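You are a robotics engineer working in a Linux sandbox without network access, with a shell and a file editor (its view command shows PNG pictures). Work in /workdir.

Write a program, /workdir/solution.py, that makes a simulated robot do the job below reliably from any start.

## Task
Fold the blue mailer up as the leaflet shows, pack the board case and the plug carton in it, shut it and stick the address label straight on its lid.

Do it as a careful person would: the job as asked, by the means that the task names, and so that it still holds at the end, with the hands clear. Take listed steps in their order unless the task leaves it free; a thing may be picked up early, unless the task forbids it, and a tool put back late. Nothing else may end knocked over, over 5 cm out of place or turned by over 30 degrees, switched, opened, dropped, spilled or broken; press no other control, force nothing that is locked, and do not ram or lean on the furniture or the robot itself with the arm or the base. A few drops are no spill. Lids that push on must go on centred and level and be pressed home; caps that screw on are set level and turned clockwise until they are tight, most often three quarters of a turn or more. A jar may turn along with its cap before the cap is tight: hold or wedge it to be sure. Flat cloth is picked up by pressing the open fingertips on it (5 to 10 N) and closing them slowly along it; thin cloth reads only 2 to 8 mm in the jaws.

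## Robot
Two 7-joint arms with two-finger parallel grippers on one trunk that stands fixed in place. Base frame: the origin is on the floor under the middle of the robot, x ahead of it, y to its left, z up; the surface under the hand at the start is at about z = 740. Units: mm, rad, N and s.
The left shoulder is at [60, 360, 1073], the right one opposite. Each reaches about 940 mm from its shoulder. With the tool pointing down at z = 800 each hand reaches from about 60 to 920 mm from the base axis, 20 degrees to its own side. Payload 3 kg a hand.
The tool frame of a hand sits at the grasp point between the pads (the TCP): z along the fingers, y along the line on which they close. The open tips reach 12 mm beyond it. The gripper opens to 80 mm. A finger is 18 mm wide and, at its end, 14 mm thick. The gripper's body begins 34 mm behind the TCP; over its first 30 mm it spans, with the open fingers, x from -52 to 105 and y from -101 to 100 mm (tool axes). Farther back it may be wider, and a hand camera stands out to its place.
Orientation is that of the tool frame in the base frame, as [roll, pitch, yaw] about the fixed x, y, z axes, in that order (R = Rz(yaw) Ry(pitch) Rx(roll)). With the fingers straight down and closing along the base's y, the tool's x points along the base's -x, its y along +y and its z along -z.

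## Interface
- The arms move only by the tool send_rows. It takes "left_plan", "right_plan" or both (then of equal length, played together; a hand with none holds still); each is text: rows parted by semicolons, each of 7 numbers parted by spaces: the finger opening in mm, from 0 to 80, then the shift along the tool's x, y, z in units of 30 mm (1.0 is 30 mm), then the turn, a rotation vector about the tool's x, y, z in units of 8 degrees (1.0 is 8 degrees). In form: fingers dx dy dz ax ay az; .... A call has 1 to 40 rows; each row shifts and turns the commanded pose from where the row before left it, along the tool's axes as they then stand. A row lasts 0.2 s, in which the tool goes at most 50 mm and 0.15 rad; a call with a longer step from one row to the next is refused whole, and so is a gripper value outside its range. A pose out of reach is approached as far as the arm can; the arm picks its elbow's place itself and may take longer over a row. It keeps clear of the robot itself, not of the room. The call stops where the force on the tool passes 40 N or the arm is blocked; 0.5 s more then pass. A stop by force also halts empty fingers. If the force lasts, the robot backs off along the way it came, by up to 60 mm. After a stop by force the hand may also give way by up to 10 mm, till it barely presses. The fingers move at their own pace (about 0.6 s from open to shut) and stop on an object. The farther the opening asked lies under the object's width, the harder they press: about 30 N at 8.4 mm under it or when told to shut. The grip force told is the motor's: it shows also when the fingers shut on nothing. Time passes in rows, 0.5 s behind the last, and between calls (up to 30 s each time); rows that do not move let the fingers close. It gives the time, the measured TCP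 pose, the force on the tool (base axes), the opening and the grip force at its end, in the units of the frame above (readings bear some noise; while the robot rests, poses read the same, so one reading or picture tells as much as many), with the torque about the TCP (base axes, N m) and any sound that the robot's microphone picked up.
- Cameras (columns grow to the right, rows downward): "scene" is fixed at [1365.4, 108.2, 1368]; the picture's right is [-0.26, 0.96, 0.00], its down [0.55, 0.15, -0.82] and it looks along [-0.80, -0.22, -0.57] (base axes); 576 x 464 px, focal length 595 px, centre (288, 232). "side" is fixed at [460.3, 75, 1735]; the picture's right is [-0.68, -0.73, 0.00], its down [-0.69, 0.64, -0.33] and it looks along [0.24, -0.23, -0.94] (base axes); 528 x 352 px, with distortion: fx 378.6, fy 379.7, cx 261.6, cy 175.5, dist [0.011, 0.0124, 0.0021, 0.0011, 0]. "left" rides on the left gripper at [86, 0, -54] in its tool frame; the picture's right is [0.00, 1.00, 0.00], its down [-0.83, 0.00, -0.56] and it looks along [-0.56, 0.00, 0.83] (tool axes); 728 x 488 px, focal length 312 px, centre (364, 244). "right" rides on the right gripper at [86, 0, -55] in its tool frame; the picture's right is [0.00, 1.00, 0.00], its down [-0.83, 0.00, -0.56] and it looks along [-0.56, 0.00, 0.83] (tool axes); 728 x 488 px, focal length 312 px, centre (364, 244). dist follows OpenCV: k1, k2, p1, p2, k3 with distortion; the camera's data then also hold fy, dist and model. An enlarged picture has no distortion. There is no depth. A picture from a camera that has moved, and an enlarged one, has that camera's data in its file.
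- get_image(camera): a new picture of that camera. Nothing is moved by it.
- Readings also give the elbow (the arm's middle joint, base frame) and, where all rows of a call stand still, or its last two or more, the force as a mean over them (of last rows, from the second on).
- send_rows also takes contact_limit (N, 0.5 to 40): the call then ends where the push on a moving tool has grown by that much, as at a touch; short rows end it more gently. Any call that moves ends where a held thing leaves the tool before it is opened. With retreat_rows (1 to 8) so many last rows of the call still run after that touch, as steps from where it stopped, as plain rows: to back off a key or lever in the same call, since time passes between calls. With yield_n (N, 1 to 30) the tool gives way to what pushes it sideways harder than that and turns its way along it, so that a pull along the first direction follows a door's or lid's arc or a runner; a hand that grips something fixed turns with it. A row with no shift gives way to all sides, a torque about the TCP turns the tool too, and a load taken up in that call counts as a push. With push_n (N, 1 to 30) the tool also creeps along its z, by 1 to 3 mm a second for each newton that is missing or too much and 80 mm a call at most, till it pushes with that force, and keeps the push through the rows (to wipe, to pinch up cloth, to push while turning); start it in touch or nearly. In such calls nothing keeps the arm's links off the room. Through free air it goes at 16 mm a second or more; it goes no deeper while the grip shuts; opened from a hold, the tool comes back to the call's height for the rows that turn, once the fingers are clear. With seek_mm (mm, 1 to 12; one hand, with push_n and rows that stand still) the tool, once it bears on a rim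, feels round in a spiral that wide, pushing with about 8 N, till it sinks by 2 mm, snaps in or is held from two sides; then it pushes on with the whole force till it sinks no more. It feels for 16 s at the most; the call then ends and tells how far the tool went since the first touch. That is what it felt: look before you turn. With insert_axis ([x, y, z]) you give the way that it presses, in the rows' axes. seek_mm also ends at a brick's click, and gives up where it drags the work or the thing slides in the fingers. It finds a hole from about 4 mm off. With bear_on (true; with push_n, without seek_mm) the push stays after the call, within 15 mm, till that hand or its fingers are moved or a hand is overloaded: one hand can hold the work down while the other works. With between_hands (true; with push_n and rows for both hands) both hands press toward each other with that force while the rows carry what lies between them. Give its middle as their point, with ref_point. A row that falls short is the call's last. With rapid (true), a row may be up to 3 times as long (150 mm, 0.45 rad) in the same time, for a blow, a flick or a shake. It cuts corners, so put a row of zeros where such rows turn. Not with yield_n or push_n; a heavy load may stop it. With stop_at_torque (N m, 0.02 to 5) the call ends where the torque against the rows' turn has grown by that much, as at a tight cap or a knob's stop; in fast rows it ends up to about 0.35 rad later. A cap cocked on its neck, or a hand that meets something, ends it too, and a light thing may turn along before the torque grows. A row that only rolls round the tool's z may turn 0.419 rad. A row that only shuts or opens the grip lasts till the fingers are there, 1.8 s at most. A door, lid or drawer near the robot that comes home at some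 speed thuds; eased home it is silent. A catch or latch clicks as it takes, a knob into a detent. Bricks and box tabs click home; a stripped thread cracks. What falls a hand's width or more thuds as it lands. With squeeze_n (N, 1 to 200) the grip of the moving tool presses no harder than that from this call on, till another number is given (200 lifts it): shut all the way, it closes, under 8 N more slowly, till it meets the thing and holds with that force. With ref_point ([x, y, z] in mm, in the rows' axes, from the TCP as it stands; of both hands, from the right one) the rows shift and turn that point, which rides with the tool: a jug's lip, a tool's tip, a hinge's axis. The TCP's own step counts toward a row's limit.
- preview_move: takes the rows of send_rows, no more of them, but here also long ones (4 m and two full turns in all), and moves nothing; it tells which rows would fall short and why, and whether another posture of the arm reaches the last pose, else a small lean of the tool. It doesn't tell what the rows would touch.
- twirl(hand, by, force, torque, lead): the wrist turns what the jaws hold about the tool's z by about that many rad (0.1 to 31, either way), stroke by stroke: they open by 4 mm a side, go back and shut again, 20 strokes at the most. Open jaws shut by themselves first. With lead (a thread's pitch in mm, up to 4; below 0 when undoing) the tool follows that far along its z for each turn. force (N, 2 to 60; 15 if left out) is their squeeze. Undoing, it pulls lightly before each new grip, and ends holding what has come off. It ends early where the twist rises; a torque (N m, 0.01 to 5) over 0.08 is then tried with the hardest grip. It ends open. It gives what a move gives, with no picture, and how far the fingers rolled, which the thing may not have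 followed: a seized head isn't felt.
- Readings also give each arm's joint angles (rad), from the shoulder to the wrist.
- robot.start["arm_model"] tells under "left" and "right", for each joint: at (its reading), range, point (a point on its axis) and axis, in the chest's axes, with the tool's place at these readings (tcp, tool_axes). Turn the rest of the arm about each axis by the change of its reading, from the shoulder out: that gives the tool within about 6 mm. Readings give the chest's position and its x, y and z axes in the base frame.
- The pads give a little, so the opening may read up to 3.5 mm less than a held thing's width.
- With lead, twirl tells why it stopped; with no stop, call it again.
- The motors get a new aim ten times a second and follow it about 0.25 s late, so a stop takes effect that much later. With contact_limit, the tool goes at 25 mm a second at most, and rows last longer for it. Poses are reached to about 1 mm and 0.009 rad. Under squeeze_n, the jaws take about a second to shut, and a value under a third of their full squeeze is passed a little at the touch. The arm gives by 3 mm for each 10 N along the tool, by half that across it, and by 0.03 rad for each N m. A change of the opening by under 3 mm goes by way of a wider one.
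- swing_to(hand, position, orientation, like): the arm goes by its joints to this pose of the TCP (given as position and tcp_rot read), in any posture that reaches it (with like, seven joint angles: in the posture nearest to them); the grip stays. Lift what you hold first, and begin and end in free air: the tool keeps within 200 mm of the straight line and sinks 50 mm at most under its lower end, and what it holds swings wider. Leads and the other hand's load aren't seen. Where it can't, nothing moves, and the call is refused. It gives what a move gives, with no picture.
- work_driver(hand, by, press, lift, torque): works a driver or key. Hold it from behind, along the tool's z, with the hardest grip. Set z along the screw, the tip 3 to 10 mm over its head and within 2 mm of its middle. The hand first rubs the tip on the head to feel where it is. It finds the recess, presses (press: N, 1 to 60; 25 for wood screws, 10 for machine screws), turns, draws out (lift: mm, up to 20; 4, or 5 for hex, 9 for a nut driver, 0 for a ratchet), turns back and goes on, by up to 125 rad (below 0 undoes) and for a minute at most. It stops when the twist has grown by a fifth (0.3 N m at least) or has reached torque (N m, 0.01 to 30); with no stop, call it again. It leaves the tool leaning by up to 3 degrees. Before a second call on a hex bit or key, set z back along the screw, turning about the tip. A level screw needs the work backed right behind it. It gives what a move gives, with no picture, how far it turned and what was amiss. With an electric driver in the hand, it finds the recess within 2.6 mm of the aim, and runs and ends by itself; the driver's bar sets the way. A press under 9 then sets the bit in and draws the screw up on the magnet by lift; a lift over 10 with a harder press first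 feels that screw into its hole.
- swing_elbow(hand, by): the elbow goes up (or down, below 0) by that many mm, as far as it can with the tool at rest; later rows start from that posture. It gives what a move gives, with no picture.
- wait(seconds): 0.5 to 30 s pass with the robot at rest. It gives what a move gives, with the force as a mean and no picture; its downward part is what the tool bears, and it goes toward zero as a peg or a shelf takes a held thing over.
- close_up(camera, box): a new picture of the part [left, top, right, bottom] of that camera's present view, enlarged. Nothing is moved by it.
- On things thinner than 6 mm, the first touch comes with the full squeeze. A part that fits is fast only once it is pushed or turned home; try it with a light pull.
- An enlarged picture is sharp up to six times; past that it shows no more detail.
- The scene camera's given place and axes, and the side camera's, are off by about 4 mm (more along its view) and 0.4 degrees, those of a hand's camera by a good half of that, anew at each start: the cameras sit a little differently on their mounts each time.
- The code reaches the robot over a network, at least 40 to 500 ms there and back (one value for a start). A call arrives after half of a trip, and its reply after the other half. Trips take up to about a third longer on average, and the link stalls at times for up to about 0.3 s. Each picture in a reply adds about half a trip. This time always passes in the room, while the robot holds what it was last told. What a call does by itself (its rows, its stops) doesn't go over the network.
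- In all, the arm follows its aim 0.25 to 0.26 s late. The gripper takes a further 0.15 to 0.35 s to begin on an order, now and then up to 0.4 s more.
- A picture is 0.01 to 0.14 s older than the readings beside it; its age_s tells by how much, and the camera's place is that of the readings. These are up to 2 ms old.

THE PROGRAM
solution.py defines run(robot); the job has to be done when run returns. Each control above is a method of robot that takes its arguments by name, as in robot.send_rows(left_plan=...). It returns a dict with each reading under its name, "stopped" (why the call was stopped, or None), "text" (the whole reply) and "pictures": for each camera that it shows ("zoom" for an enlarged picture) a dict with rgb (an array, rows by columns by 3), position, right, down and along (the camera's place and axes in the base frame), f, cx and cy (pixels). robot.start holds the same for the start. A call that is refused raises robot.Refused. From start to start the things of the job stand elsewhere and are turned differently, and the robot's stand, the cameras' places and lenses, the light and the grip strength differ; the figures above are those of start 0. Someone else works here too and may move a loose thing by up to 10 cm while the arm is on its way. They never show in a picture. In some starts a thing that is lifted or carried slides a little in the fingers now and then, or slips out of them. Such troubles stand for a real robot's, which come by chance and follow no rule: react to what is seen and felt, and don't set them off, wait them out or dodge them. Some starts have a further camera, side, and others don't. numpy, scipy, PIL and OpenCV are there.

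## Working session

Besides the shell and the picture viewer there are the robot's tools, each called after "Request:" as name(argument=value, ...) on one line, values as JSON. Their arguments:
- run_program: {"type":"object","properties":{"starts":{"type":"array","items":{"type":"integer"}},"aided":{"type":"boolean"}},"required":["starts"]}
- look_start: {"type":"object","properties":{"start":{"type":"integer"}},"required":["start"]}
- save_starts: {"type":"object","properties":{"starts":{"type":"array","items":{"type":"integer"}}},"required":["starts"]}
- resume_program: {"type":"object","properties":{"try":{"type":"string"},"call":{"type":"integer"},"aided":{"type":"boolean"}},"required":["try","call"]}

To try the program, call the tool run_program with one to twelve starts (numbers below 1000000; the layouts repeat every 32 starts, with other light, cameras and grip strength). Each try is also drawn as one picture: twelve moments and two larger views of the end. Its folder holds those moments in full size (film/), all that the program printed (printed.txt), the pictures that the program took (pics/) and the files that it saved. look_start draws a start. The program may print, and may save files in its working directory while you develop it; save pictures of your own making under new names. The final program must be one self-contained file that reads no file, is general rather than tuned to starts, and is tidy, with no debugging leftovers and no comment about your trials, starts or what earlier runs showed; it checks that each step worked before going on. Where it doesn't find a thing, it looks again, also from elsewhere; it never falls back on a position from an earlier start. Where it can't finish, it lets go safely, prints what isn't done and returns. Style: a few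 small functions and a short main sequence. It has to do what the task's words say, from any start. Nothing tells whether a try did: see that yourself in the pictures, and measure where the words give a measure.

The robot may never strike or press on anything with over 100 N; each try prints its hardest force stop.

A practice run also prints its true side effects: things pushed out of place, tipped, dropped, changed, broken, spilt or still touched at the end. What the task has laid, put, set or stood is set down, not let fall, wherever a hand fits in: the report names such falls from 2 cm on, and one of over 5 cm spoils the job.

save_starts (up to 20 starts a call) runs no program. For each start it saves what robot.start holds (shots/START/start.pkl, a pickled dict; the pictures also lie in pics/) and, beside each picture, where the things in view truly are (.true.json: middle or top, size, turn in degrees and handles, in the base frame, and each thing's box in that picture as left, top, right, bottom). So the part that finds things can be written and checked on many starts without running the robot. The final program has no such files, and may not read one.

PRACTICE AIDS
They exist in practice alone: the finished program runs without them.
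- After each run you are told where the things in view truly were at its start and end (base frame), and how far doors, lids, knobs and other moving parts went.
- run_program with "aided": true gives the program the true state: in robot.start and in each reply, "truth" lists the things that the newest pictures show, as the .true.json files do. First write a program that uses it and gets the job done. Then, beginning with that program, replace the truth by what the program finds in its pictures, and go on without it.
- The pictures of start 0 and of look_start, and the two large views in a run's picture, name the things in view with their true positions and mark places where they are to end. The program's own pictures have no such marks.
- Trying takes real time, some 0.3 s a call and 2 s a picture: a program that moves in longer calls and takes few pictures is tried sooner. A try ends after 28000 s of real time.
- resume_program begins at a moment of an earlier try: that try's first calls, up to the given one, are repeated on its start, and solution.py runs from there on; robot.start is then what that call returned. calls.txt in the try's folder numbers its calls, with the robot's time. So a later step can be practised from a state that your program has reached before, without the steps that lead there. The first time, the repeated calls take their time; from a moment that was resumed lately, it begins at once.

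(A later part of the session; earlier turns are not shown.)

```bash
cd /workdir; cat dev/steps.py
```

```text
# ---------------------------------------------------------------- the steps: look, act, look again

FLOOR = Frame((0, 0, TABLE), 0)
LABEL = 'address label'
LABEL_X = -19       # where the leaflet shows the label on the lid
# Places of the box in the table's frame. The second of each pair is for a robot that stands at the table's corner,
# where the right arm barely reaches the box and leaves most of the work to the left one.
PLACES = {('end', 1): ((235, -112, -90), (215, -115, 10)),
          ('end', -1): ((190, -112, -90), (165, -135, -118)),
          'halfway': ((175, -115, -270), (230, -190, -30)),
          ('packing', 'left'): ((175, -255, -295), (168, -142, 52)),
          ('packing', 'right'): ((110, -112, -270), None),
          ('wing', 1): ((200, -115, -270), (195, -125, 50)),
          ('wing', -1): ((200, -115, -270), (250, -135, 54)),
          'closing': ((200, -115, -270), (270, -210, 55))}


def carries(arms, hand):
    return arms.aim[hand][2] == 0 and arms.width(hand) > 30


def look_round(arms, eyes, target):
    """Gives pictures from where the hands are, and then twice more with the free hands on either side of the target."""
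    yield eyes.look()
    posts = {h: vec(np.clip(target[0], 560, 660), target[1] + 200 * OUTWARD[h], TABLE + 240) for h in HANDS}
    free = [h for h in HANDS if arms.goal(h)[2] > 95 and not carries(arms, h) and radius(h, posts[h]) < 780]
    for heading in (100, 50) if free else ():
        home = {h: [((*arms.goal(h)[:2], 240), arms.facing(h)), (arms.goal(h),)] for h in free}
        arms.move({h: [home[h][0], (arms.frame.into(posts[h]), arms.frame.tool_into(tool(OUTWARD[h] * heading))), *STILL] for h in free})
        views = eyes.look()
        arms.move(home)
        yield views


def see_mailer(arms, eyes, expected={}):
    """Finds the mailer and works in its frame from now on; gives its crease angles."""
    need(any(eyes.find_mailer(views, expected) for views in look_round(arms, eyes, eyes.box().o)), 'the mailer is not to be seen')
    arms.frame = eyes.box(arms.frame.side)
    return eyes.shape


def see(arms, eyes, name, near, within, ground=WOOD):
    found = next(filter(None, (eyes.find(views, name, near, within, ground) for views in look_round(arms, eyes, near))), None)
    need(found, f'the {name} is not to be seen')
    return found


def survey(arms, eyes):
    """Finds the blank, sets the cameras right on it, and gives the table's frame."""
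    for shift in (0, 60, -60):
        if eyes.find_blank(eyes.look()):
            break
        arms.frame = FLOOR
        arms.move({h: [((520 + shift, 300 * OUTWARD[h], 300), tool(180, -10), 80), *STILL] for h in HANDS})
    else:
        raise Trouble('the blank is not to be seen')
    middle, views = eyes.box().out((0, -50, 0)), []
    arms.frame = Frame(middle, bearing(middle) / 2)
    for x, y, z, turn in ((0, 130, 200, 0), (50, 115, 170, 80)):
        arms.move({h: [((x, OUTWARD[h] * y, z), tool(180 - OUTWARD[h] * turn, 20), 80), *STILL] for h in HANDS})
        views += eyes.look()
    need(eyes.find_blank(views), 'the blank has moved')
    arms.move({'left': [((50, 150, 130),)], 'right': [((-90, -150, 190), tool(-30)), *STILL]})
    label = see(arms, eyes, LABEL, arms.frame.out((-280, -130, FEEDER)), 300)
    eyes.label = Frame(label.o, bearing(middle) + wrap(label.yaw - bearing(middle), 180))
    eyes.table = table_edge(views, eyes.label)
    eyes.corner = int(abs(wrap(eyes.table.yaw)) > 22)


def hands_at_blank(arms, eyes):
    """The hand on the front wall's side, then the one on the lid's side."""
    side = 1 if cos(eyes.shape['yaw'] - eyes.table.yaw) > 0 else -1
    arms.frame = eyes.box(side)
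    return HANDS[::side]


def fold_front(arms, eyes):
    worker, holder = hands_at_blank(arms, eyes)
    for _ in range(3):
        aimed_at, (x, hold) = arms.frame, stance(arms, holder, worker)
        arms.move({worker: [((x, 134, 60), tool(180, 0, 2), 0), *STILL], holder: [hold(-74, 60, 22), *STILL]})
        see_mailer(arms, eyes)
        if arms.frame.near(aimed_at, 8, 3):
            break
    raised = eyes.shape['front'] > 22
    if eyes.shape['back'] < 20 and not raised:
        crease_back(arms, holder, worker)
    elif not raised:
        arms.go(holder, hold(-74, 5.5, 22), *STILL, step=4)
    raise_front(arms, holder, worker, 22 if raised else 50)
    need(see_mailer(arms, eyes, {'front': 86, 'back': 30})['front'] > 70, 'the front wall has sprung back')


def fold_back(arms, eyes):
    holder, worker = hands_at_blank(arms, eyes)
    if eyes.corner:
        arms.frame = arms.frame.mirrored(-arms.frame.side)
    tilt = np.interp(radius(holder, arms.frame.out((-196, 28, 0))), (480, 550), (10, 22))
    raise_back(arms, holder, worker, min(eyes.shape['back'], 80), *((52, -21, 16, 12) if eyes.corner else (-5, 0, 3, tilt)))
    ears = {('back ear', s): -40 for s in (1, -1)}
    need(see_mailer(arms, eyes, {'front': 72, 'back': 92, 'lid': 0, **ears})['back'] > 78, 'the back wall has sprung back')


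def place(eyes, name):
    x, y, yaw = PLACES[name][eyes.corner]
    if eyes.corner and name == ('packing', 'left'):      # as far from the items as the feeder allows
        x -= np.interp(eyes.table.into(eyes.label.o)[1], (-325, -300), (65, 0))
    return eyes.table.at(x, y, yaw)


def place_mailer(arms, eyes, hand, *places):
    """Slides the mailer through these places."""
    for target in places:
        slide(arms, hand, target)
    eyes.shape.update(x=arms.frame.o[0], y=arms.frame.o[1], yaw=arms.frame.yaw)


def check_place(arms, eyes, expected={}):
    wanted = arms.frame
    see_mailer(arms, eyes, expected)
    need(arms.frame.near(wanted, 25, 12), 'the mailer has not followed the hand')


def carry_round(arms, eyes, hand, side, lean, *places):
    arms.frame = eyes.box(side)
    pinch_side(arms, hand, lean)
    place_mailer(arms, eyes, hand, *places)
    let_go(arms, hand)


def turn_end_out(arms, eyes, side):
    """Turns the box so that this end lies before the hand that is to fold it."""
    target, yaw = place(eyes, ('end', side)), wrap(eyes.shape['yaw'] - eyes.table.yaw)
    if abs(wrap(eyes.shape['yaw'] - target.yaw)) < 35:
        return
    if side > 0:
        hand, _ = hands_at_blank(arms, eyes)
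        pinch_front(arms, hand, -68, 18, 34)
        past_feeder = [eyes.table.at(155, -115, yaw - 25), eyes.table.at(160, -115, -90)] if yaw > -65 else []
        place_mailer(arms, eyes, hand, *past_feeder, target)
        let_go(arms, hand, tool(180, 32))
    else:
        carry_round(arms, eyes, 'left', 1, 12 if eyes.corner else 16, target)
        arms.go('left', ((50, 85, 115),), ((-170, 70, 130), tool(150, 20)), *STILL)
    check_place(arms, eyes, {'front': 86})


def hold_front(arms, eyes, side):
    """A hand holds the front wall at the other end; gives it and the hand that is free to work at this end."""
    holder, worker = HANDS[::-1 if eyes.corner else side]
    arms.frame = eyes.box(side)
    if not arms.grips(holder, 3.5):
        if arms.goal(holder)[1] < -HINGE_Y and arms.goal(holder)[2] > 200:      # behind the upright lid
            arms.go(holder, ((-180, -90, 250),), ((-180, 60, 170), tool(180, 20)))
        pinch_front(arms, holder, *((-60, 28, 35) if side > 0 else (-52, 34, 40)))
        arms.bear(holder, 8 * UP)
    return holder, worker


def turn_ears_in(arms, eyes, side):
    turn_end_out(arms, eyes, side)
    holder, worker = hold_front(arms, eyes, side)
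    if not arms.frame.near(place(eyes, ('end', side)), 15, 8):
        place_mailer(arms, eyes, holder, place(eyes, ('end', side)))
        check_place(arms, eyes)
    fold_ears(arms, worker)
    ears = {('front ear', side): 90, ('back ear', side): 87}
    shape = see_mailer(arms, eyes, {**ears, 'front': 90, 'back': 86})
    need(min(shape[ear] for ear in ears) > 25, 'an ear has sprung back')
    shape.update(ears)


def roll_side(arms, eyes, side):
    holder, worker = hold_front(arms, eyes, side)
    if eyes.shape['side', side] < 25:
        raise_side(arms, holder, worker)
        straddle(arms, worker)
    else:
        arms.go(worker, ((88, 20, 110), tool(90, forward(arms, worker)), 70), ((84, 6, 40),), ((84, 6, 34), None, 34), *STILL, step=15)
    lock_side(arms, worker)
    eyes.shape.update({(name, side): 90 for name in ('front ear', 'back ear', 'rim', 'lining')})
    need(see_mailer(arms, eyes, {('side', side): 90})['side', side] > 80 and arms.clicks > 1, 'the tabs have not clicked home')
    let_go(arms, holder)
    if eyes.corner:
        arms.frame = eyes.table
        arms.go(holder, (arms.goal(holder) + 50 * UP,), ((-140, -420, 170), tool(180)), *STILL)
    else:
        arms.go(holder, ((-170, 70, 150), tool(150, 20)), *STILL)
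    see_mailer(arms, eyes)


def turn_round(arms, eyes):
    """Turns the open front to the robot and draws the box near, away from the items."""
    if eyes.corner:
        carry_round(arms, eyes, 'left', -1, 12, place(eyes, 'halfway'))
        arms.frame = eyes.box()
        arms.go('left', ((60, 160, 120), tool(90, 4), 80), *STILL)
    else:
        arms.frame = eyes.box()
        arms.go('left', ((-260, 0, 200), tool(180)))
        carry_round(arms, eyes, 'right', 1, 16, place(eyes, 'closing'), place(eyes, ('packing', 'right')))
        arms.go('right', ((60, 20, 100), tool(90, 4)), ((-250, 10, CARRY), None, 80))
        arms.go('left', ((220, 20, 135), tool(30, 10), 80), *STILL)
    check_place(arms, eyes)


def stand_by(arms, eyes):
    arms.frame = eyes.table
    if eyes.corner:
        return arms.go('left', ((400, -30, 130), tool(140), 80), *STILL)
    arms.go('left', ((285, 140, 115), tool(180), 80), *STILL)
    arms.go('right', ((330, -420, 155), tool(180, 0, -15), 80), *STILL)


def grip_front(arms, eyes, hand):
    """The hand goes round its own end of the box and pinches the front wall."""
    arms.frame = eyes.box(-OUTWARD[hand])
    arms.go(hand, ((-250, 10, 100), tool(110)), ((-170, 65, 100), tool(135)), ((-40, 75, 105), tool(170, 6)))
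    pinch_front(arms, hand, -25, 6, 38)


def leave_front(arms, hand):
    let_go(arms, hand)
    arms.go(hand, ((-60, 70, 135),), ((-215, 30, 150), None, 80), *STILL)


def bring_to(arms, eyes, hand, target):
    """Slides the box to a place, unless it is there already. The way leads round the label's feeder."""
    if not eyes.box().near(target, 25, 10):
        grip_front(arms, eyes, hand)
        place_mailer(arms, eyes, hand, *[place(eyes, 'halfway')] * (not eyes.corner), target)
        leave_front(arms, hand)
        check_place(arms, eyes)


def fetch(arms, eyes, name):
    """Brings a hand over the item. One that lies too far off, or behind the upright lid, is first dragged aside."""
    stand_by(arms, eyes)
    item = see(arms, eyes, name, eyes.table.out((380, -220, 0)), 330)
    across = eyes.table.into(item.o)[1]
    hand, tilt = ('left', 0) if across > -125 or eyes.corner else ('right', np.interp(across, (-335, -245), (-10, 18)))
    see_mailer(arms, eyes)
    bring_to(arms, eyes, hand, place(eyes, ('packing', hand)))
    if eyes.corner:
        stand_by(arms, eyes)

    def handy(p, margin=0):
        x, y, _ = eyes.box().into(p)
        return min(785 - radius(hand, p), 999 if eyes.corner else x - 235 if hand == 'left' else -x - y / 2 - 315) > margin
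    arms.frame = FLOOR
    for _ in range(6):
        line = np.linspace(item.o, eyes.table.out((290, -45, 0) if hand == 'left' else (335, -350, 0)), 60)
        over = above(hand, item, 105) if handy(item.o) else (reaching(hand, line[12], 110, tilt)[0], reaching(hand, item.o, 0, tilt)[1], 80)
        arms.go(hand, over, *STILL)
        aimed_at, item = item, see(arms, eyes, name, item.o, 150)
        if item.near(aimed_at, 15, 20):
            if handy(aimed_at.o):
                return hand, item
            end = next((p for p in line if handy(p, 15)), line[-1])
            draw_nearer(arms, hand, item.o, end, tilt)
            item = see(arms, eyes, name, end, 150)
    raise Trouble(f'the {name} does not come within reach')


def pack(arms, eyes, name, x, width):
    hand, item = fetch(arms, eyes, name)
    take(arms, hand, item)
    arms.frame, beside = eyes.box(), (OUTWARD[hand] * 255, 10, CARRY)
    arms.go(hand, ((beside[0], min(arms.goal(hand)[1], 0) * .7, CARRY), tool(90, 4)), (beside,), *STILL, step=30)
    need(arms.grips(hand, width), f'the {name} has slipped out of the fingers')
    see_mailer(arms, eyes)
    put_in(arms, hand, x, width)
    inside = arms.frame.into(see(arms, eyes, name, arms.frame.out((x / 2, 0, CARD)), 70, BLUE).o)
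    arms.go(hand, (beside + 6 * UP,), *STILL)
    need(abs(inside[0]) < 70 and abs(inside[1]) < 35, f'the {name} is not in the box')
    see_mailer(arms, eyes)


def turn_wings_in(arms, eyes):
    nearer = 1 if eyes.table.into(eyes.box().o)[1] > -185 else -1
    for side in (nearer, -nearer):
        worker, holder = HANDS[::side]
        if eyes.shape['wing', side] < 80:
            grip_front(arms, eyes, holder)
            if not arms.frame.near(place(eyes, ('wing', side)), 10, 5):
                place_mailer(arms, eyes, holder, place(eyes, ('wing', side)))
            arms.bear(holder, 8 * UP)
            see_mailer(arms, eyes)
            fold_wing(arms, worker)
            leave_front(arms, holder)
            need(see_mailer(arms, eyes, {('wing', side): 100})['wing', side] > 80, 'a wing has sprung back')


def shut_lid(arms, eyes):
    if eyes.shape['lid'] < 20:
        bring_to(arms, eyes, 'left', place(eyes, 'closing'))
    side = -1 if eyes.corner else 1
    arms.frame, (holder, worker) = eyes.box(side), HANDS[::side]
    for more in (0, 0, 4, 8, None):
        if eyes.shape['lid'] + eyes.shape['flap'] > 145:
            break
        need(more is not None, 'the flap does not go behind the front wall')
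        hold_wall_down(arms, holder)
        if eyes.shape['flap'] < 45:
            swing_lid(arms, worker, eyes.shape['lid'])
            crease_flap(arms, worker)
        else:
            tuck_flap(arms, worker, more)
        see_mailer(arms, eyes, {'lid': 58, 'flap': 75, 'back': 88})
    press_lid(arms, holder, worker)
    eyes.shape.update({('wing', 1): 90, ('wing', -1): 90})
    need(see_mailer(arms, eyes, {'lid': 90, 'flap': 88})['lid'] > 82, 'the lid has not stayed shut')


def stick_label(arms, eyes):
    for _ in range(3):
        arms.frame = eyes.label
        arms.go('right', ((0, 52, 165), tool(180, 0, 50), 80), *STILL)
        seen = see(arms, eyes, LABEL, eyes.label.o + FEEDER * UP, 130)
        eyes.label = Frame(seen.o, eyes.label.yaw + wrap(seen.yaw - eyes.label.yaw, 180))
        if eyes.label.near(arms.frame, 10, 5):
            break
    arms.frame = eyes.label
    peel_label(arms, 'right')
    need(not eyes.find(eyes.look(), LABEL, eyes.label.o + FEEDER * UP, 10), 'the label has stayed on its feeder')
    see_mailer(arms, eyes)
    lay_label(arms, 'right', 'left', LABEL_X)
    rub_label(arms, 'left', LABEL_X)
    need(see_mailer(arms, eyes)['lid'] > 82, 'the lid has opened')
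    label = see(arms, eyes, LABEL, arms.frame.out((LABEL_X, 0, LID + 2)), 50, BLUE)
    need(abs(wrap(label.yaw - arms.frame.yaw, 180)) < 8, 'the label is askew')


def back_off(arms):
    """Sets down what a hand still holds, opens the fingers and takes both hands clear."""
    arms.frame = FLOOR
    for hand in HANDS:
        if carries(arms, hand):
            arms.go(hand, ((*arms.goal(hand)[:2], 4),), step=10, contact_limit=5)
        arms.go(hand, (None, None, arms.width(hand) + 12), *STILL)
        p, rise = arms.goal(hand), -arms.facing(hand)[:, 2]
        arms.go(hand, (p + np.clip(130 - p[2], 0, 80) * rise,), ((None, None, 80)), *STILL, step=15)


STEPS = (('looking over the table', survey),
         ('raising the front wall', fold_front),
         ('raising the back wall', fold_back),
         ('turning the first ears in', turn_ears_in, 1),
         ('rolling the first side wall', roll_side, 1),
         ('turning the other ears in', turn_ears_in, -1),
         ('rolling the other side wall', roll_side, -1),
         ('turning the box round', turn_round),
         ('packing the board case', pack, 'board case', -29, 54),
         ('packing the plug carton', pack, 'plug carton', 37, 40),
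         ('turning the wings in', turn_wings_in),
         ('shutting the lid', shut_lid),
         ('sticking the label on', stick_label))


def run(robot):
    arms, eyes = Arms(robot), Eyes(robot)
    for number, (name, step, *details) in enumerate(STEPS):
        for attempt in range(3):
            try:
                if attempt and number:
                    see_mailer(arms, eyes, {k: eyes.shape[k] for k in ('front', 'back', 'lid', 'flap', ('side', 1), ('side', -1))})
                step(arms, eyes, *details)
                break
            except (Trouble, robot.Refused) as trouble:
                print(f'Trouble in {name}: {trouble}')
                with contextlib.suppress(Trouble, robot.Refused):
                    back_off(arms)
        else:
            return print('Not done: ' + ', '.join(step[0] for step in STEPS[number:]))
    print('The mailer is packed, shut and labelled.')
```

```bash
cd /workdir; cat lg lc sm; cat dev/dbg.py dev/wrap.py; ls runs | tail -30
```

```text
#!/bin/bash
# lg START [pattern] [width] [RUN]
d=$(ls -d /workdir/runs/${4:-*}_start$1 | tail -1)
grep -E "${2:-.}" $d/log.txt | sed 's/the force on the tool changed by as much.*/touch/; s/stops so far.*//; s/hardest press.*//; s/<job//' | cut -c1-${3:-200}
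#!/bin/bash
# lc START lo hi [width] : calls lo..hi, compact
d=$(ls -d /workdir/runs/${RUN:-*}_start$1 | tail -1)
awk -v lo=$2 -v hi=$3 '/^#/{n=substr($1,2)+0} n>=lo&&n<=hi' $d/log.txt | grep -v get_image | sed -E 's/the force on the tool changed by as much.*/touch/; s/stops so far.*//; s/hardest press.*//; s/<(job|fold_front|fold_back|shut_lid|stick_label|roll_side|turn_ears_in|pack|turn_wing_in)//; s/ C\[[^ ]*//g; s/\|\|.*//; s/([0-9])\.[0-9]?([] ])/\1\2/g; s/; the commanded pose.*//' | ( [ -z "$Q" ] && sed -E 's/ q\[[^]]*\]//g' || cat ) | tr -s ' ' | cut -c1-${4:-170}
#!/usr/bin/env python3
# sm RUN : max force per routine and start, remarks
import sys,re,glob,collections,numpy as np
ds=sorted(glob.glob(f'/workdir/runs/{sys.argv[1]}_start*'),key=lambda d:int(d.split('start')[-1])); tab=collections.OrderedDict(); rem=[]
for d in ds:
    n=d.split('start')[-1]; step=''
    for l in open(d+'/log.txt'):
        if l.startswith('STEP'): step=l.split()[1]
        if l.startswith('PRINT Tr') or l.startswith('PRINT Not'): rem.append(f'{n}: {l[6:150].strip()}')
        if not l.startswith('#'): continue
        tag=l.split()[1].split('<'); w=tag[0] if tag[0] not in('bear','press','raise_elbow','nudge','stand') else tag[-1]
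        fs=[np.linalg.norm([float(x) for x in m.split()]) for m in re.findall(r'f[lr]?\[([^\]]*)\]',l)]
        if fs: k=f'{step}.{w}'; tab.setdefault(k,{}); tab[k][n]=max(tab[k].get(n,0),max(fs))
        m=re.search(r'(out of reach|limit at|blocked|leans|lean|left the tool|thud|forearm).{0,70}',l)
        if m: rem.append(f'{n}: {l.split()[0]} {w} {m.group(0)}')
lim=float(sys.argv[2]) if len(sys.argv)>2 else 12
print('  '.join(f"{k} {'/'.join(f'{v.get(d.split('start')[-1],0):.0f}' for d in ds)}" for k,v in tab.items() if max(v.values())>lim))
print('\n'.join(rem[:40]))

# ---------------------------------------------------------------- development only
import sys, time, pickle, json
np.set_printoptions(precision=1,suppress=True,linewidth=200)
LOG=open('log.txt','w')
def log(*a): print(*a,file=LOG,flush=True)
SHORT={'front wall':'F','back wall':'B','lid':'L','tuck flap':'T','left lid wing':'wl','right lid wing':'wr','left back ear':'ebl','right back ear':'ebr','left front ear':'efl','right front ear':'efr','left outer wall':'Ol','right outer wall':'Or','left wall top':'Tl','right wall top':'Tr','left inner wall':'Il','right inner wall':'Ir'}
TRUE={}; QLOG=[]; MAXCALLS=[1500]
RANGE=np.array([[-2.86,2.86],[-1.73,1.73],[-2.86,2.86],[0.105,3.04],[-2.86,2.86],[-0.576,3.124],[-3.648,2.077]])
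class Spy:
    def __init__(s,robot):
        s.robot=robot; s.start=robot.start; s.Refused=robot.Refused; s.n=0; s.arms=None; s.last={}; s.eat(robot.start)
    def eat(s,r):
        for t in r.get('truth') or []: TRUE[SHORT.get(t['name'].replace('blue mailer ',''),t['name'])]=t
    def truth(s,full=False):
        o=[]
        for n,t in sorted(TRUE.items()):
            if n in SHORT.values():
                v=f"{t['now']:.0f}".replace('-0','0')
                if (full and v!='0') or abs(float(v)-float(s.last.get(n,0)))>1: o.append(f'{n}={v}'); s.last[n]=v
            elif n in('blue mailer','board case','plug carton','address label'):
                v=f"{[int(x) for x in t['centre']]}/{(t['yaw']+360)%360-180:.0f}/{t['tilt']}".replace(' ','')
                if v!=s.last.get(n): o.append(n.split()[1][0].upper()+v); s.last[n]=v
        return ' '.join(o)
    def __getattr__(s,name):
        def call(**k):
            f=sys._getframe(1); tags=[]
            while f and f.f_code.co_name!='run' and len(tags)<9:
                if f.f_code.co_name not in('move','play','go','<lambda>','<listcomp>','<dictcomp>'): tags.append(f.f_code.co_name)
                f=f.f_back
            assert s.n<MAXCALLS[0],'too many calls'
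            r=getattr(s.robot,name)(**k); s.n+=1; s.eat(r); a=s.arms
            t=f"#{s.n} {'<'.join(tags[:2])} "
            if name=='send_rows' and a:
                a.now=r; t+=f"t{r['time']:.0f} "
                for h in HANDS:
                    if h+'_plan' in k: t+=f"{h[0].upper()}{a.tip(h)} g{a.width(h):.0f} f{a.force(h)} "
                    elif np.linalg.norm(a.force(h))>2.5: t+=f"f{h[0]}{np.round(a.force(h)).astype(int)} "
                for h in HANDS:
                    q=np.array(r[h+'_joint angles']); m=np.minimum(q-RANGE[:,0],RANGE[:,1]-q)
                    if h+'_plan' in k and (m.min()<.25 or abs(q[2])>.6 or q[1]<.1 or QLOG): t+=f"q{np.round(q,1)} "
                extra=[l for l in r['text'].split('\n') if not l.startswith(('time','left_','right_','chest','left joints','right joints')) and l!=r['stopped']]
                t=' '.join(t.split()).replace('[ ','[')+' '+s.truth()+' '+(r['stopped'] or '')+' '+' | '.join(extra)[:200]
            elif name=='swing_elbow': h=k['hand']; t+=f"elbow {h} t{r['time']:.0f} {np.round(a.now[h+'_joint angles'],1)} -> {np.round(r[h+'_joint angles'],1)} {r['stopped'] or ''}"
            else: t+=name+' '+str(k.get('camera',''))+' '+s.truth()
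            log(t); return r
        return call
def begin(robot):
    spy=Spy(robot); a=Arms(spy); spy.arms=a
    if 'blue mailer' not in TRUE: spy.get_image(camera='scene')
    if 'blue mailer' in TRUE: a.frame=true_frame()
    return a
def true_frame():
    t=TRUE['blue mailer']; return Frame((*t['centre'][:2],740),(t['yaw']+360)%360-180)
def ang(k): return TRUE[k]['now']
def snap(a,cam='scene',size=200,at=(0,0,40)):
    """enlarged picture around a point of the box frame"""
    if cam in HANDS: return a.robot.get_image(camera=cam)
    c=CAMS.get(cam) or a.robot.get_image(camera=cam)['pictures'][cam]; CAMS[cam]=c
    d=a.frame.out(at)-c['position']; z=d@c['along']; u=c['cx']+c['f']*(d@c['right'])/z; v=c['cy']+c['f']*(d@c['down'])/z; w=size*c['f']/z
    H,W=c['rgb'].shape[:2]
    return a.robot.close_up(camera=cam,box=[int(max(0,u-w)),int(max(0,v-.8*w)),int(min(W,u+w)),int(min(H,v+.8*w))])
CAMS={}
def sync(a):
    a.robot.get_image(camera='side'); a.robot.get_image(camera='scene'); a.frame=true_frame().mirrored(a.frame.side); log(a.robot.truth(True))

def peek(a,hand,p,size=25):
    """zoom of a hand camera on a box-frame point"""
    c=a.robot.get_image(camera=hand)['pictures'][hand]
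    d=a.frame.out(p)-c['position']; z=d@c['along']; u=c['cx']+c['f']*(d@c['right'])/z; v=c['cy']+c['f']*(d@c['down'])/z; w=size*c['f']/z
    return a.robot.close_up(camera=hand,box=[int(max(0,u-w)),int(max(0,v-.67*w)),int(min(728,u+w)),int(min(488,v+.67*w))])

import builtins, traceback
def print(*a,**k):
    builtins.print(*a,**k)
    if 'file' not in k: log('PRINT',*a)
def nm(k): return k if isinstance(k,str) else k[0].replace(' ear','E')+('+' if k[1]>0 else '-')
def instrument(spy):
    o0,o1,o2,o3,o4=Arms.__init__,Eyes.find_mailer,Eyes.find,Eyes.find_blank,fine_fit
    last={}
    def ff(*a,**k):
        r=o4(*a,**k); last.setdefault('q',[]).append(round(float(r[1]),2)); return r
    globals()['fine_fit']=ff
    def init(s,r): o0(s,r); spy.arms=s
    def shape(s):
        t=TRUE.get('blue mailer'); h=s.shape; q=last.pop('q',0)
        if not h: return f'none q{q}'
        e=f" err({h['x']-t['centre'][0]:.0f},{h['y']-t['centre'][1]:.0f},{wrap(h['yaw']-t['yaw']-180):.1f})" if t else ''
        return f"({h['x']:.0f},{h['y']:.0f},{h['yaw']:.0f}){e} q{q} "+' '.join(f'{nm(k)}={v:.0f}' for k,v in h.items() if k not in('x','y','yaw') and v and k[0] not in('rim','lining'))+' || '+spy.truth(True)
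    def fm(s,v,ex): t=time.process_time(); r=o1(s,v,ex); log(f'SEE mailer {r} cpu{time.process_time()-t:.0f}',shape(s)); return r
    def fb(s,v): t=time.process_time(); r=o3(s,v); log(f'SEE blank {r} cpu{time.process_time()-t:.0f}',shape(s)); return r
    def fi(s,v,name,near,within,ground=WOOD):
        t0=time.process_time(); ms=[match(w,name,near+PRINTS[name][0]*UP,within,ground) for w in v]; t=TRUE.get(name); f=max(ms,key=lambda m:m[0])[1]
        e=f" err({f.o[0]-t['centre'][0]:.0f},{f.o[1]-t['centre'][1]:.0f},{wrap(f.yaw-t['yaw'],180):.1f})" if t else ''
        log(f'SEE {name} cpu{time.process_time()-t0:.0f} ({f.o[0]:.0f},{f.o[1]:.0f},{f.yaw:.0f}){e}',[round(float(m[0]),2) for m in ms])
        om=globals()['match']; it=iter(ms); globals()['match']=lambda *a:next(it)
        try: return o2(s,v,name,near,within,ground)
        finally: globals()['match']=om
    Arms.__init__,Eyes.find_mailer,Eyes.find,Eyes.find_blank=init,fm,fi,fb
    def wrapstep(i,f):
        def job(arms,eyes,*d):
            log(f'STEP {i} {f.__name__}{d} call {spy.n} t{arms.now["time"]:.0f}',f'table {eyes.table.o[:2]} {eyes.table.yaw:.0f}' if i==1 else '')
            fr=lambda f:f and (f.o,f.yaw,f.side)
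            pickle.dump(dict(step=i,shape=eyes.shape,fixes=eyes.fixes,table=fr(eyes.table),label=fr(eyes.label),frame=fr(arms.frame),aim=arms.aim,off=arms.off),open(f'state{spy.n}.pkl','wb'))
            try: f(arms,eyes,*d)
            except (Trouble,spy.Refused): raise
            except Exception: log(traceback.format_exc()); raise
        return job
    globals()['STEPS']=tuple((n,wrapstep(i,f),*d) for i,(n,f,*d) in enumerate(STEPS))
real_run=run
def run(robot):
    spy=Spy(robot); instrument(spy); real_run(spy); snap_end(spy)
def snap_end(spy):
    spy.get_image(camera='scene'); log('END',spy.truth(True))
061_start56
061_start63
062_start33
062_start35
062_start38
062_start43
062_start57
062_start79
062_start80
062_start95
063_start36
063_start37
063_start40
063_start42
063_start46
063_start50
063_start59
063_start62
064_start45
064_start49
064_start51
064_start52
064_start53
064_start54
064_start55
064_start58
064_start72
064_start78
064_start82
064_start91
```

```bash
cd /workdir; ./lg 58 'STEP|PRINT|SEE|END' 330 064 | head -40
```

```text
STEP 0 survey() call 0 t0 
SEE blank True cpu2 (539,-53,10) err(-1,1,-0.5) q[0.97]  || 
SEE blank True cpu3 (539,-54,10) err(-1,0,-0.1) q[0.94]  || 
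SEE address label cpu2 (356,-199,5) err(0,-2,0.2) [0.88, 0.87, 0.83]
STEP 1 fold_front() call 16 t17 table [354.7 121.3] 0
SEE mailer True cpu1 (539,-54,10) err(-1,0,-0.1) q[0.75] front=-1 back=-0 lid=0 flap=0 || 
SEE mailer True cpu1 (541,-55,9) err(-1,-0,0.6) q[0.74] front=85 back=26 lid=-2 flap=1 || B=26 F=86 L=-2 efl=-11 efr=-11
STEP 2 fold_back() call 55 t113 
SEE mailer True cpu1 (540,-54,9) err(-2,0,-0.4) q[0.77] front=72 back=99 lid=0 flap=2 backE+=-42 backE-=-42 || B=99 F=70 T=1 ebl=-75 ebr=-43 efl=-11 efr=-11
STEP 3 turn_ears_in(1,) call 73 t171 
SEE mailer True cpu5 (587,9,-90) err(-2,0,0.4) q[0.58, 0.58] front=87 back=87 lid=-0 flap=3 backE+=-42 backE-=-42 || B=87 F=87 T=1 ebl=-75 ebr=-43 efl=-11 efr=-11
SEE mailer True cpu4 (585,12,-89) err(-2,-0,0.7) q[0.53, 0.53] front=87 back=87 lid=-2 flap=4 frontE+=97 backE+=86 backE-=-42 || B=86 F=90 T=1 ebl=86 ebr=-43 efl=162 efr=-11 wr=-1
STEP 4 roll_side(1,) call 111 t264 
SEE mailer True cpu3 (585,10,-89) err(-3,0,0.9) q[0.6, 0.6] front=82 back=87 lid=-1 flap=3 frontE+=90 backE+=90 side+=89 backE-=-42 || B=86 F=90 Il=94 Ol=90 Or=1 T=1 Tl=85 ebl=90 ebr=-43 efl=90 efr=-11 wr=-1
SEE mailer True cpu1 (586,10,-89) err(-2,0,0.8) q[0.77] front=88 back=86 lid=1 flap=1 frontE+=90 backE+=90 side+=89 backE-=-42 || B=86 F=90 Il=94 Ol=90 Or=1 T=1 Tl=85 ebl=90 ebr=-43 efl=90 efr=-11 wr=-1
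STEP 5 turn_ears_in(-1,) call 146 t333 
SEE mailer True cpu5 (547,9,-89) err(-0,0,0.8) q[0.58, 0.58] front=87 back=85 lid=1 flap=1 frontE+=90 backE+=90 side+=89 backE-=-42 || B=86 F=91 Il=94 Ol=90 Or=1 T=1 Tl=85 ebl=90 ebr=-43 efl=90 efr=-11 wr=-1
SEE mailer True cpu5 (545,9,-90) err(-1,1,0.4) q[0.59, 0.59] front=87 back=90 lid=3 flap=1 frontE+=90 backE+=90 side+=89 frontE-=90 backE-=163 || B=91 F=90 Il=94 Ol=90 T=1 Tl=85 ebl=90 ebr=88 efl=90 efr=163 wr=-1
STEP 6 roll_side(-1,) call 174 t405 
SEE mailer True cpu4 (543,9,-90) err(-1,0,0.4) q[0.52, 0.52] front=86 back=90 lid=2 flap=1 frontE+=90 backE+=90 side+=89 frontE-=90 backE-=90 side-=90 || B=91 F=90 Il=94 Ir=109 Ol=90 Or=90 T=1 Tl=85 Tr=70 ebl=90 ebr=90 efl=90 efr=90 wr=-1
PRINT Trouble in rolling the other side wall: the tabs have not clicked home
SEE mailer True cpu1 (543,10,-89) err(-1,1,0.5) q[0.68] front=89 back=90 lid=2 flap=1 frontE+=90 backE+=90 side+=89 frontE-=90 backE-=90 side-=91 || B=91 F=90 Il=94 Ir=109 Ol=90 Or=90 T=1 Tl=85 Tr=70 ebl=90 ebr=90 efl=90 efr=90 wr=-1
STEP 6 roll_side(-1,) call 212 t482 
PRINT Trouble in rolling the other side wall: an arm is held up: stopped in row 4 (left hand): the force on the tool passed its limit at 46 N (the readings are from after the stop); the commanded pose is now the measured one
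SEE mailer True cpu5 (544,8,-89) err(-1,1,0.2) q[0.58, 0.58] front=92 back=91 lid=-0 flap=62 frontE+=90 backE+=90 side+=88 frontE-=90 backE-=90 side-=42 || B=91 F=90 Il=94 Ir=-2 Ol=90 Or=40 T=1 Tl=85 Tr=81 ebl=90 ebr=88 efl=90 efr=86 wr=-1
STEP 6 roll_side(-1,) call 229 t510 
PRINT Trouble in rolling the other side wall: an arm is held up: stopped in row 3 (left hand): the force on the tool passed its limit at 41 N (the readings are from after the stop); the commanded pose is now the measured one
PRINT Not done: rolling the other side wall, turning the box round, packing the board case, packing the plug carton, turning the wings in, shutting the lid, sticking the label on
END B=91 F=90 Il=94 Ir=2 Ol=90 Or=39 T=1 Tl=85 Tr=85 ebl=90 ebr=88 efl=90 efr=89 wr=-1
```

```bash
cd /workdir; RUN=064 ./lc 58 111 140 200; echo; RUN=064 ./lc 58 174 211 200
```

```text
SEE mailer True cpu4 (585,12,-89) err(-2,-0,0.7) front=87 back=87 lid=-2 flap=4 frontE+=97 backE+=86 backE-=-42 
STEP 4 roll_side(1,) call 111 t264 
#112 raise_side t270 L[-64 59 41] g3 f[-0 -0 0] Or=2 M[588,13,758]/-90/9 efl=94 
#113 raise_side t273 R[232 7 22] g0 f[-0 -0 0] 
#114 raise_side t275 fl[-3 0 -1] R[217 5 22] g0 f[3 0 -0] M[588,15,757]/-90/9 
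#115 raise_side t276 L[-59 59 34] g3 f[-7 0 5] R[209 5 23 ] g0 f[5 -1 2] Il=13 Ol=12 Tl=14 M[588,13,742]/-90/0 
#116 raise_side t280 fl[-3 0 4] R[171 3 64] g0 f[2 0 0] Ol=32 Tl=27 M[587,12,741]/-90/0 
#117 raise_side t284 fl[-3 1 4] R[106 4 83] g0 f[1 -0 0 ] Il=5 Ol=84 Tl=18 ebl=89 
#118 raise_side t286 fl[-2 1 4] R[98 1 76] g70 f[-0 0 1] Il=12 Ol=90 Tl=49 M[587,11,741]/-90/0 
#119 raise_side t288 fl[-2 0 4] R[85 1 58 ] g70 f[1 -0 1 ] Il=9 Tl=82 
#120 straddle t290 fl[-1 0 5] R[87 6 47] g70 f[0 0 2] Il=12 Tl=98 
#121 straddle t291 fl[-1 0 6] R[75 6 47] g47 f[-0 0 0] Il=16 
#122 straddle t294 fl[-2 2 4] R[79 6 39 ] g38 f[-1 -0 1] Il=35 M[587,10,741]/-90/0 
#123 straddle t295 fl[-1 0 6] R[83 6 33] g28 f[-2 0 2] Il=50 
#124 lock_side t297 fl[-2 1 5] R[85 6 32] g25 f[1 0 0] Il=58 M[587,10,741]/-89/0 efl=92 
#125 lock_side t299 fl[-1 1 6] R[87 6 33] g21 f[4 -0 3] Il=72 Tl=89 M[587,10,742]/-89/0 ebl=92 efl=94 
#126 lock_side t301 R[87 6 34] g28 f[-1 -0 0] Il=82 Ol=88 Tl=75 ebl=89 efl=89 stopped in row 6 (right hand): the held thing left the tool
#127 lock_side t302 L[-56 58 34] g3 f[-0 -1 4] Il=90 Tl=79 
#128 lock_side t303 fl[0 1 4] R[88 6 33] g15 f[1 -0 2 ] Il=92 Ol=90 Tl=76 M[587,10,741]/-89/0 
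#129 lock_side t305 fl[0 0 5] R[90 6 34] g12 f[-0 -0 3] Il=102 Tl=71 
#130 lock_side t307 fl[-1 1 3] R[90 6 34] g12 f[-1 -1 5] Il=112 Tl=68 M[587,10,742]/-90/0 
#131 lock_side t309 fl[0 0 6] R[91 6 33] g9 f[1 -0 2] Il=100 Tl=80 M[587,10,741]/-90/0 heard: click, click
#132 lock_side t314 fl[1 -1 4] R[87 7 71] g0 f[0 -0 -0] M[587,10,742]/-90/0 
#133 lock_side t315 fl[-1 0 4] R[87 6 66] g0 f[-0 0 2] Il=98 M[588,10,741]/-90/0 
#134 lock_side t316 fl[1 0 5] R[86 6 66] g0 f[0 -2 7] 
#135 lock_side t318 fl[0 -1 5] R[86 6 64] g0 f[0 -3 9] 
#136 lock_side t319 fl[1 1 5] R[86 6 64] g0 f[0 -2 11] Tl=82 
#137 lock_side t320 fl[1 0 5] R[85 6 64] g0 f[1 -3 15] Il=94 Tl=85 
#138 lock_side t323 fl[0 -2 4] R[168 48 150] g60 f[0 0 0] M[588,10,742]/-90/0 

SEE mailer True cpu5 (545,9,-90) err(-1,1,0.4) front=87 back=90 lid=3 flap=1 frontE+=90 backE+=90 side+=89 frontE-=90 backE-=163 
STEP 6 roll_side(-1,) call 174 t405 
#175 raise_side t412 R[-59 57 48] g3 f[-0 -0 -1 ] M[546,6,759]/-90/9 efr=95 
#176 raise_side t415 L[233 6 20] g0 f[0 -0 0] M[546,6,760]/-90/9 
#177 raise_side t417 L[217 5 23] g0 f[2 0 0] fr[-3 0 -1] M[546,5,760]/-90/9 
#178 raise_side t418 L[208 5 24 ] g0 f[2 0 0] R[-53 56 39] g3 f[-4 -0 2] Ir=11 Or=15 Tr=12 M[545,7,742]/-90/0 
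#179 raise_side t422 L[171 5 66] g0 f[2 -0 1] fr[-2 0 3] Ir=13 Or=40 Tr=14 M[545,7,741]/-90/0 
#180 raise_side t426 L[105 5 85] g0 f[1 -0 -1] fr[-2 1 3] Ir=4 Or=88 Tr=6 M[545,8,742]/-90/0 
#181 raise_side t428 L[98 3 77] g70 f[-0 -0 2] fr[-3 1 3] Ir=13 Or=90 Tr=47 M[545,8,741]/-90/0 ebr=90 
#182 raise_side t430 L[85 2 58] g70 f[-0 0 2] fr[-2 0 4] Ir=10 Tr=82 
#183 straddle t432 L[87 6 49] g70 f[0 0 1] fr[-2 0 4] Tr=98 
#184 straddle t433 L[76 6 47] g46 f[0 -0 2] fr[0 0 3] Ir=17 
#185 straddle t435 L[79 5 40 ] g38 f[-2 -0 0] fr[1 1 5] Ir=35 M[544,9,741]/-90/0 
#186 straddle t437 L[82 6 35] g28 f[-1 -0 2] fr[-1 0 3] Ir=50 
#187 lock_side t438 L[84 6 32] g25 f[1 0 1] fr[0 0 5] Ir=58 efr=93 
#188 lock_side t440 L[85 6 33] g21 f[2 -0 2] fr[-2 1 5] Ir=72 Tr=90 M[544,9,742]/-90/0 ebr=92 
#189 lock_side t442 L[86 6 34] g15 f[1 -0 4] fr[-1 0 5] Ir=93 Tr=76 M[544,9,741]/-90/0 ebr=90 
#190 lock_side t443 L[88 6 34] g12 f[-1 0 4] fr[0 0 5] Ir=102 Tr=72 efr=90 
#191 lock_side t445 L[87 6 34] g12 f[-2 -1 5] fr[0 2 5] Ir=107 Tr=70 
#192 lock_side t447 L[90 6 34] g9 f[-2 -1 3] fr[0 2 5] Ir=110 M[545,9,741]/-90/0 
#193 lock_side t449 L[90 7 34] g9 f[-0 -0 5 ] fr[0 1 5] 
#194 lock_side t451 L[90 7 33] g10 f[-1 0 2] fr[-1 1 4] Ir=106 Tr=74 M[545,9,742]/-90/0 
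#195 lock_side t453 L[89 6 34] g11 f[-5 0 3] fr[2 1 4] Ir=118 Tr=62 M[544,9,742]/-90/0 
#196 lock_side t456 L[90 5 33] g9 f[1 -1 5] fr[1 0 6] Ir=109 Tr=71 M[544,10,741]/-90/0 
#197 lock_side t460 L[85 5 72] g0 f[1 0 0] fr[0 -1 6] Tr=69 M[544,10,742]/-90/0 
#198 lock_side t462 L[86 6 67] g0 f[0 -2 5 ] fr[0 0 5] M[544,10,741]/-90/0 
#199 lock_side t463 L[85 6 67] g0 f[0 -6 11 ] fr[2 1 4] 
#200 lock_side t464 L[85 6 67] g0 f[1 -7 11] fr[1 1 4] 
#201 lock_side t466 L[85 6 67] g0 f[1 -5 16] fr[2 0 5] 
#202 lock_side t468 L[171 50 150] g60 f[0 0 -0] fr[0 1 5] M[544,9,742]/-90/0 
SEE mailer True cpu4 (543,9,-90) err(-1,0,0.4) front=86 back=90 lid=2 flap=1 frontE+=90 backE+=90 side+=89 frontE-=90 backE-=90 side-=90 
PRINT Trouble in rolling the other side wall: the tabs have not clicked home
#206 back_off t474 L[593 179 149] g72 f[-0 0 0] fr[0 1 4] 
#207 back_off t476 L[593 179 149] g80 f[0 0 -1 ] fr[0 0 5] 
#208 back_off t479 R[600 -41 39] g15 f[-0 -0 -0] M[544,9,741]/-90/0 
#209 back_off t482 R[603 -86 102] g80 f[0 -0 -0] 
```

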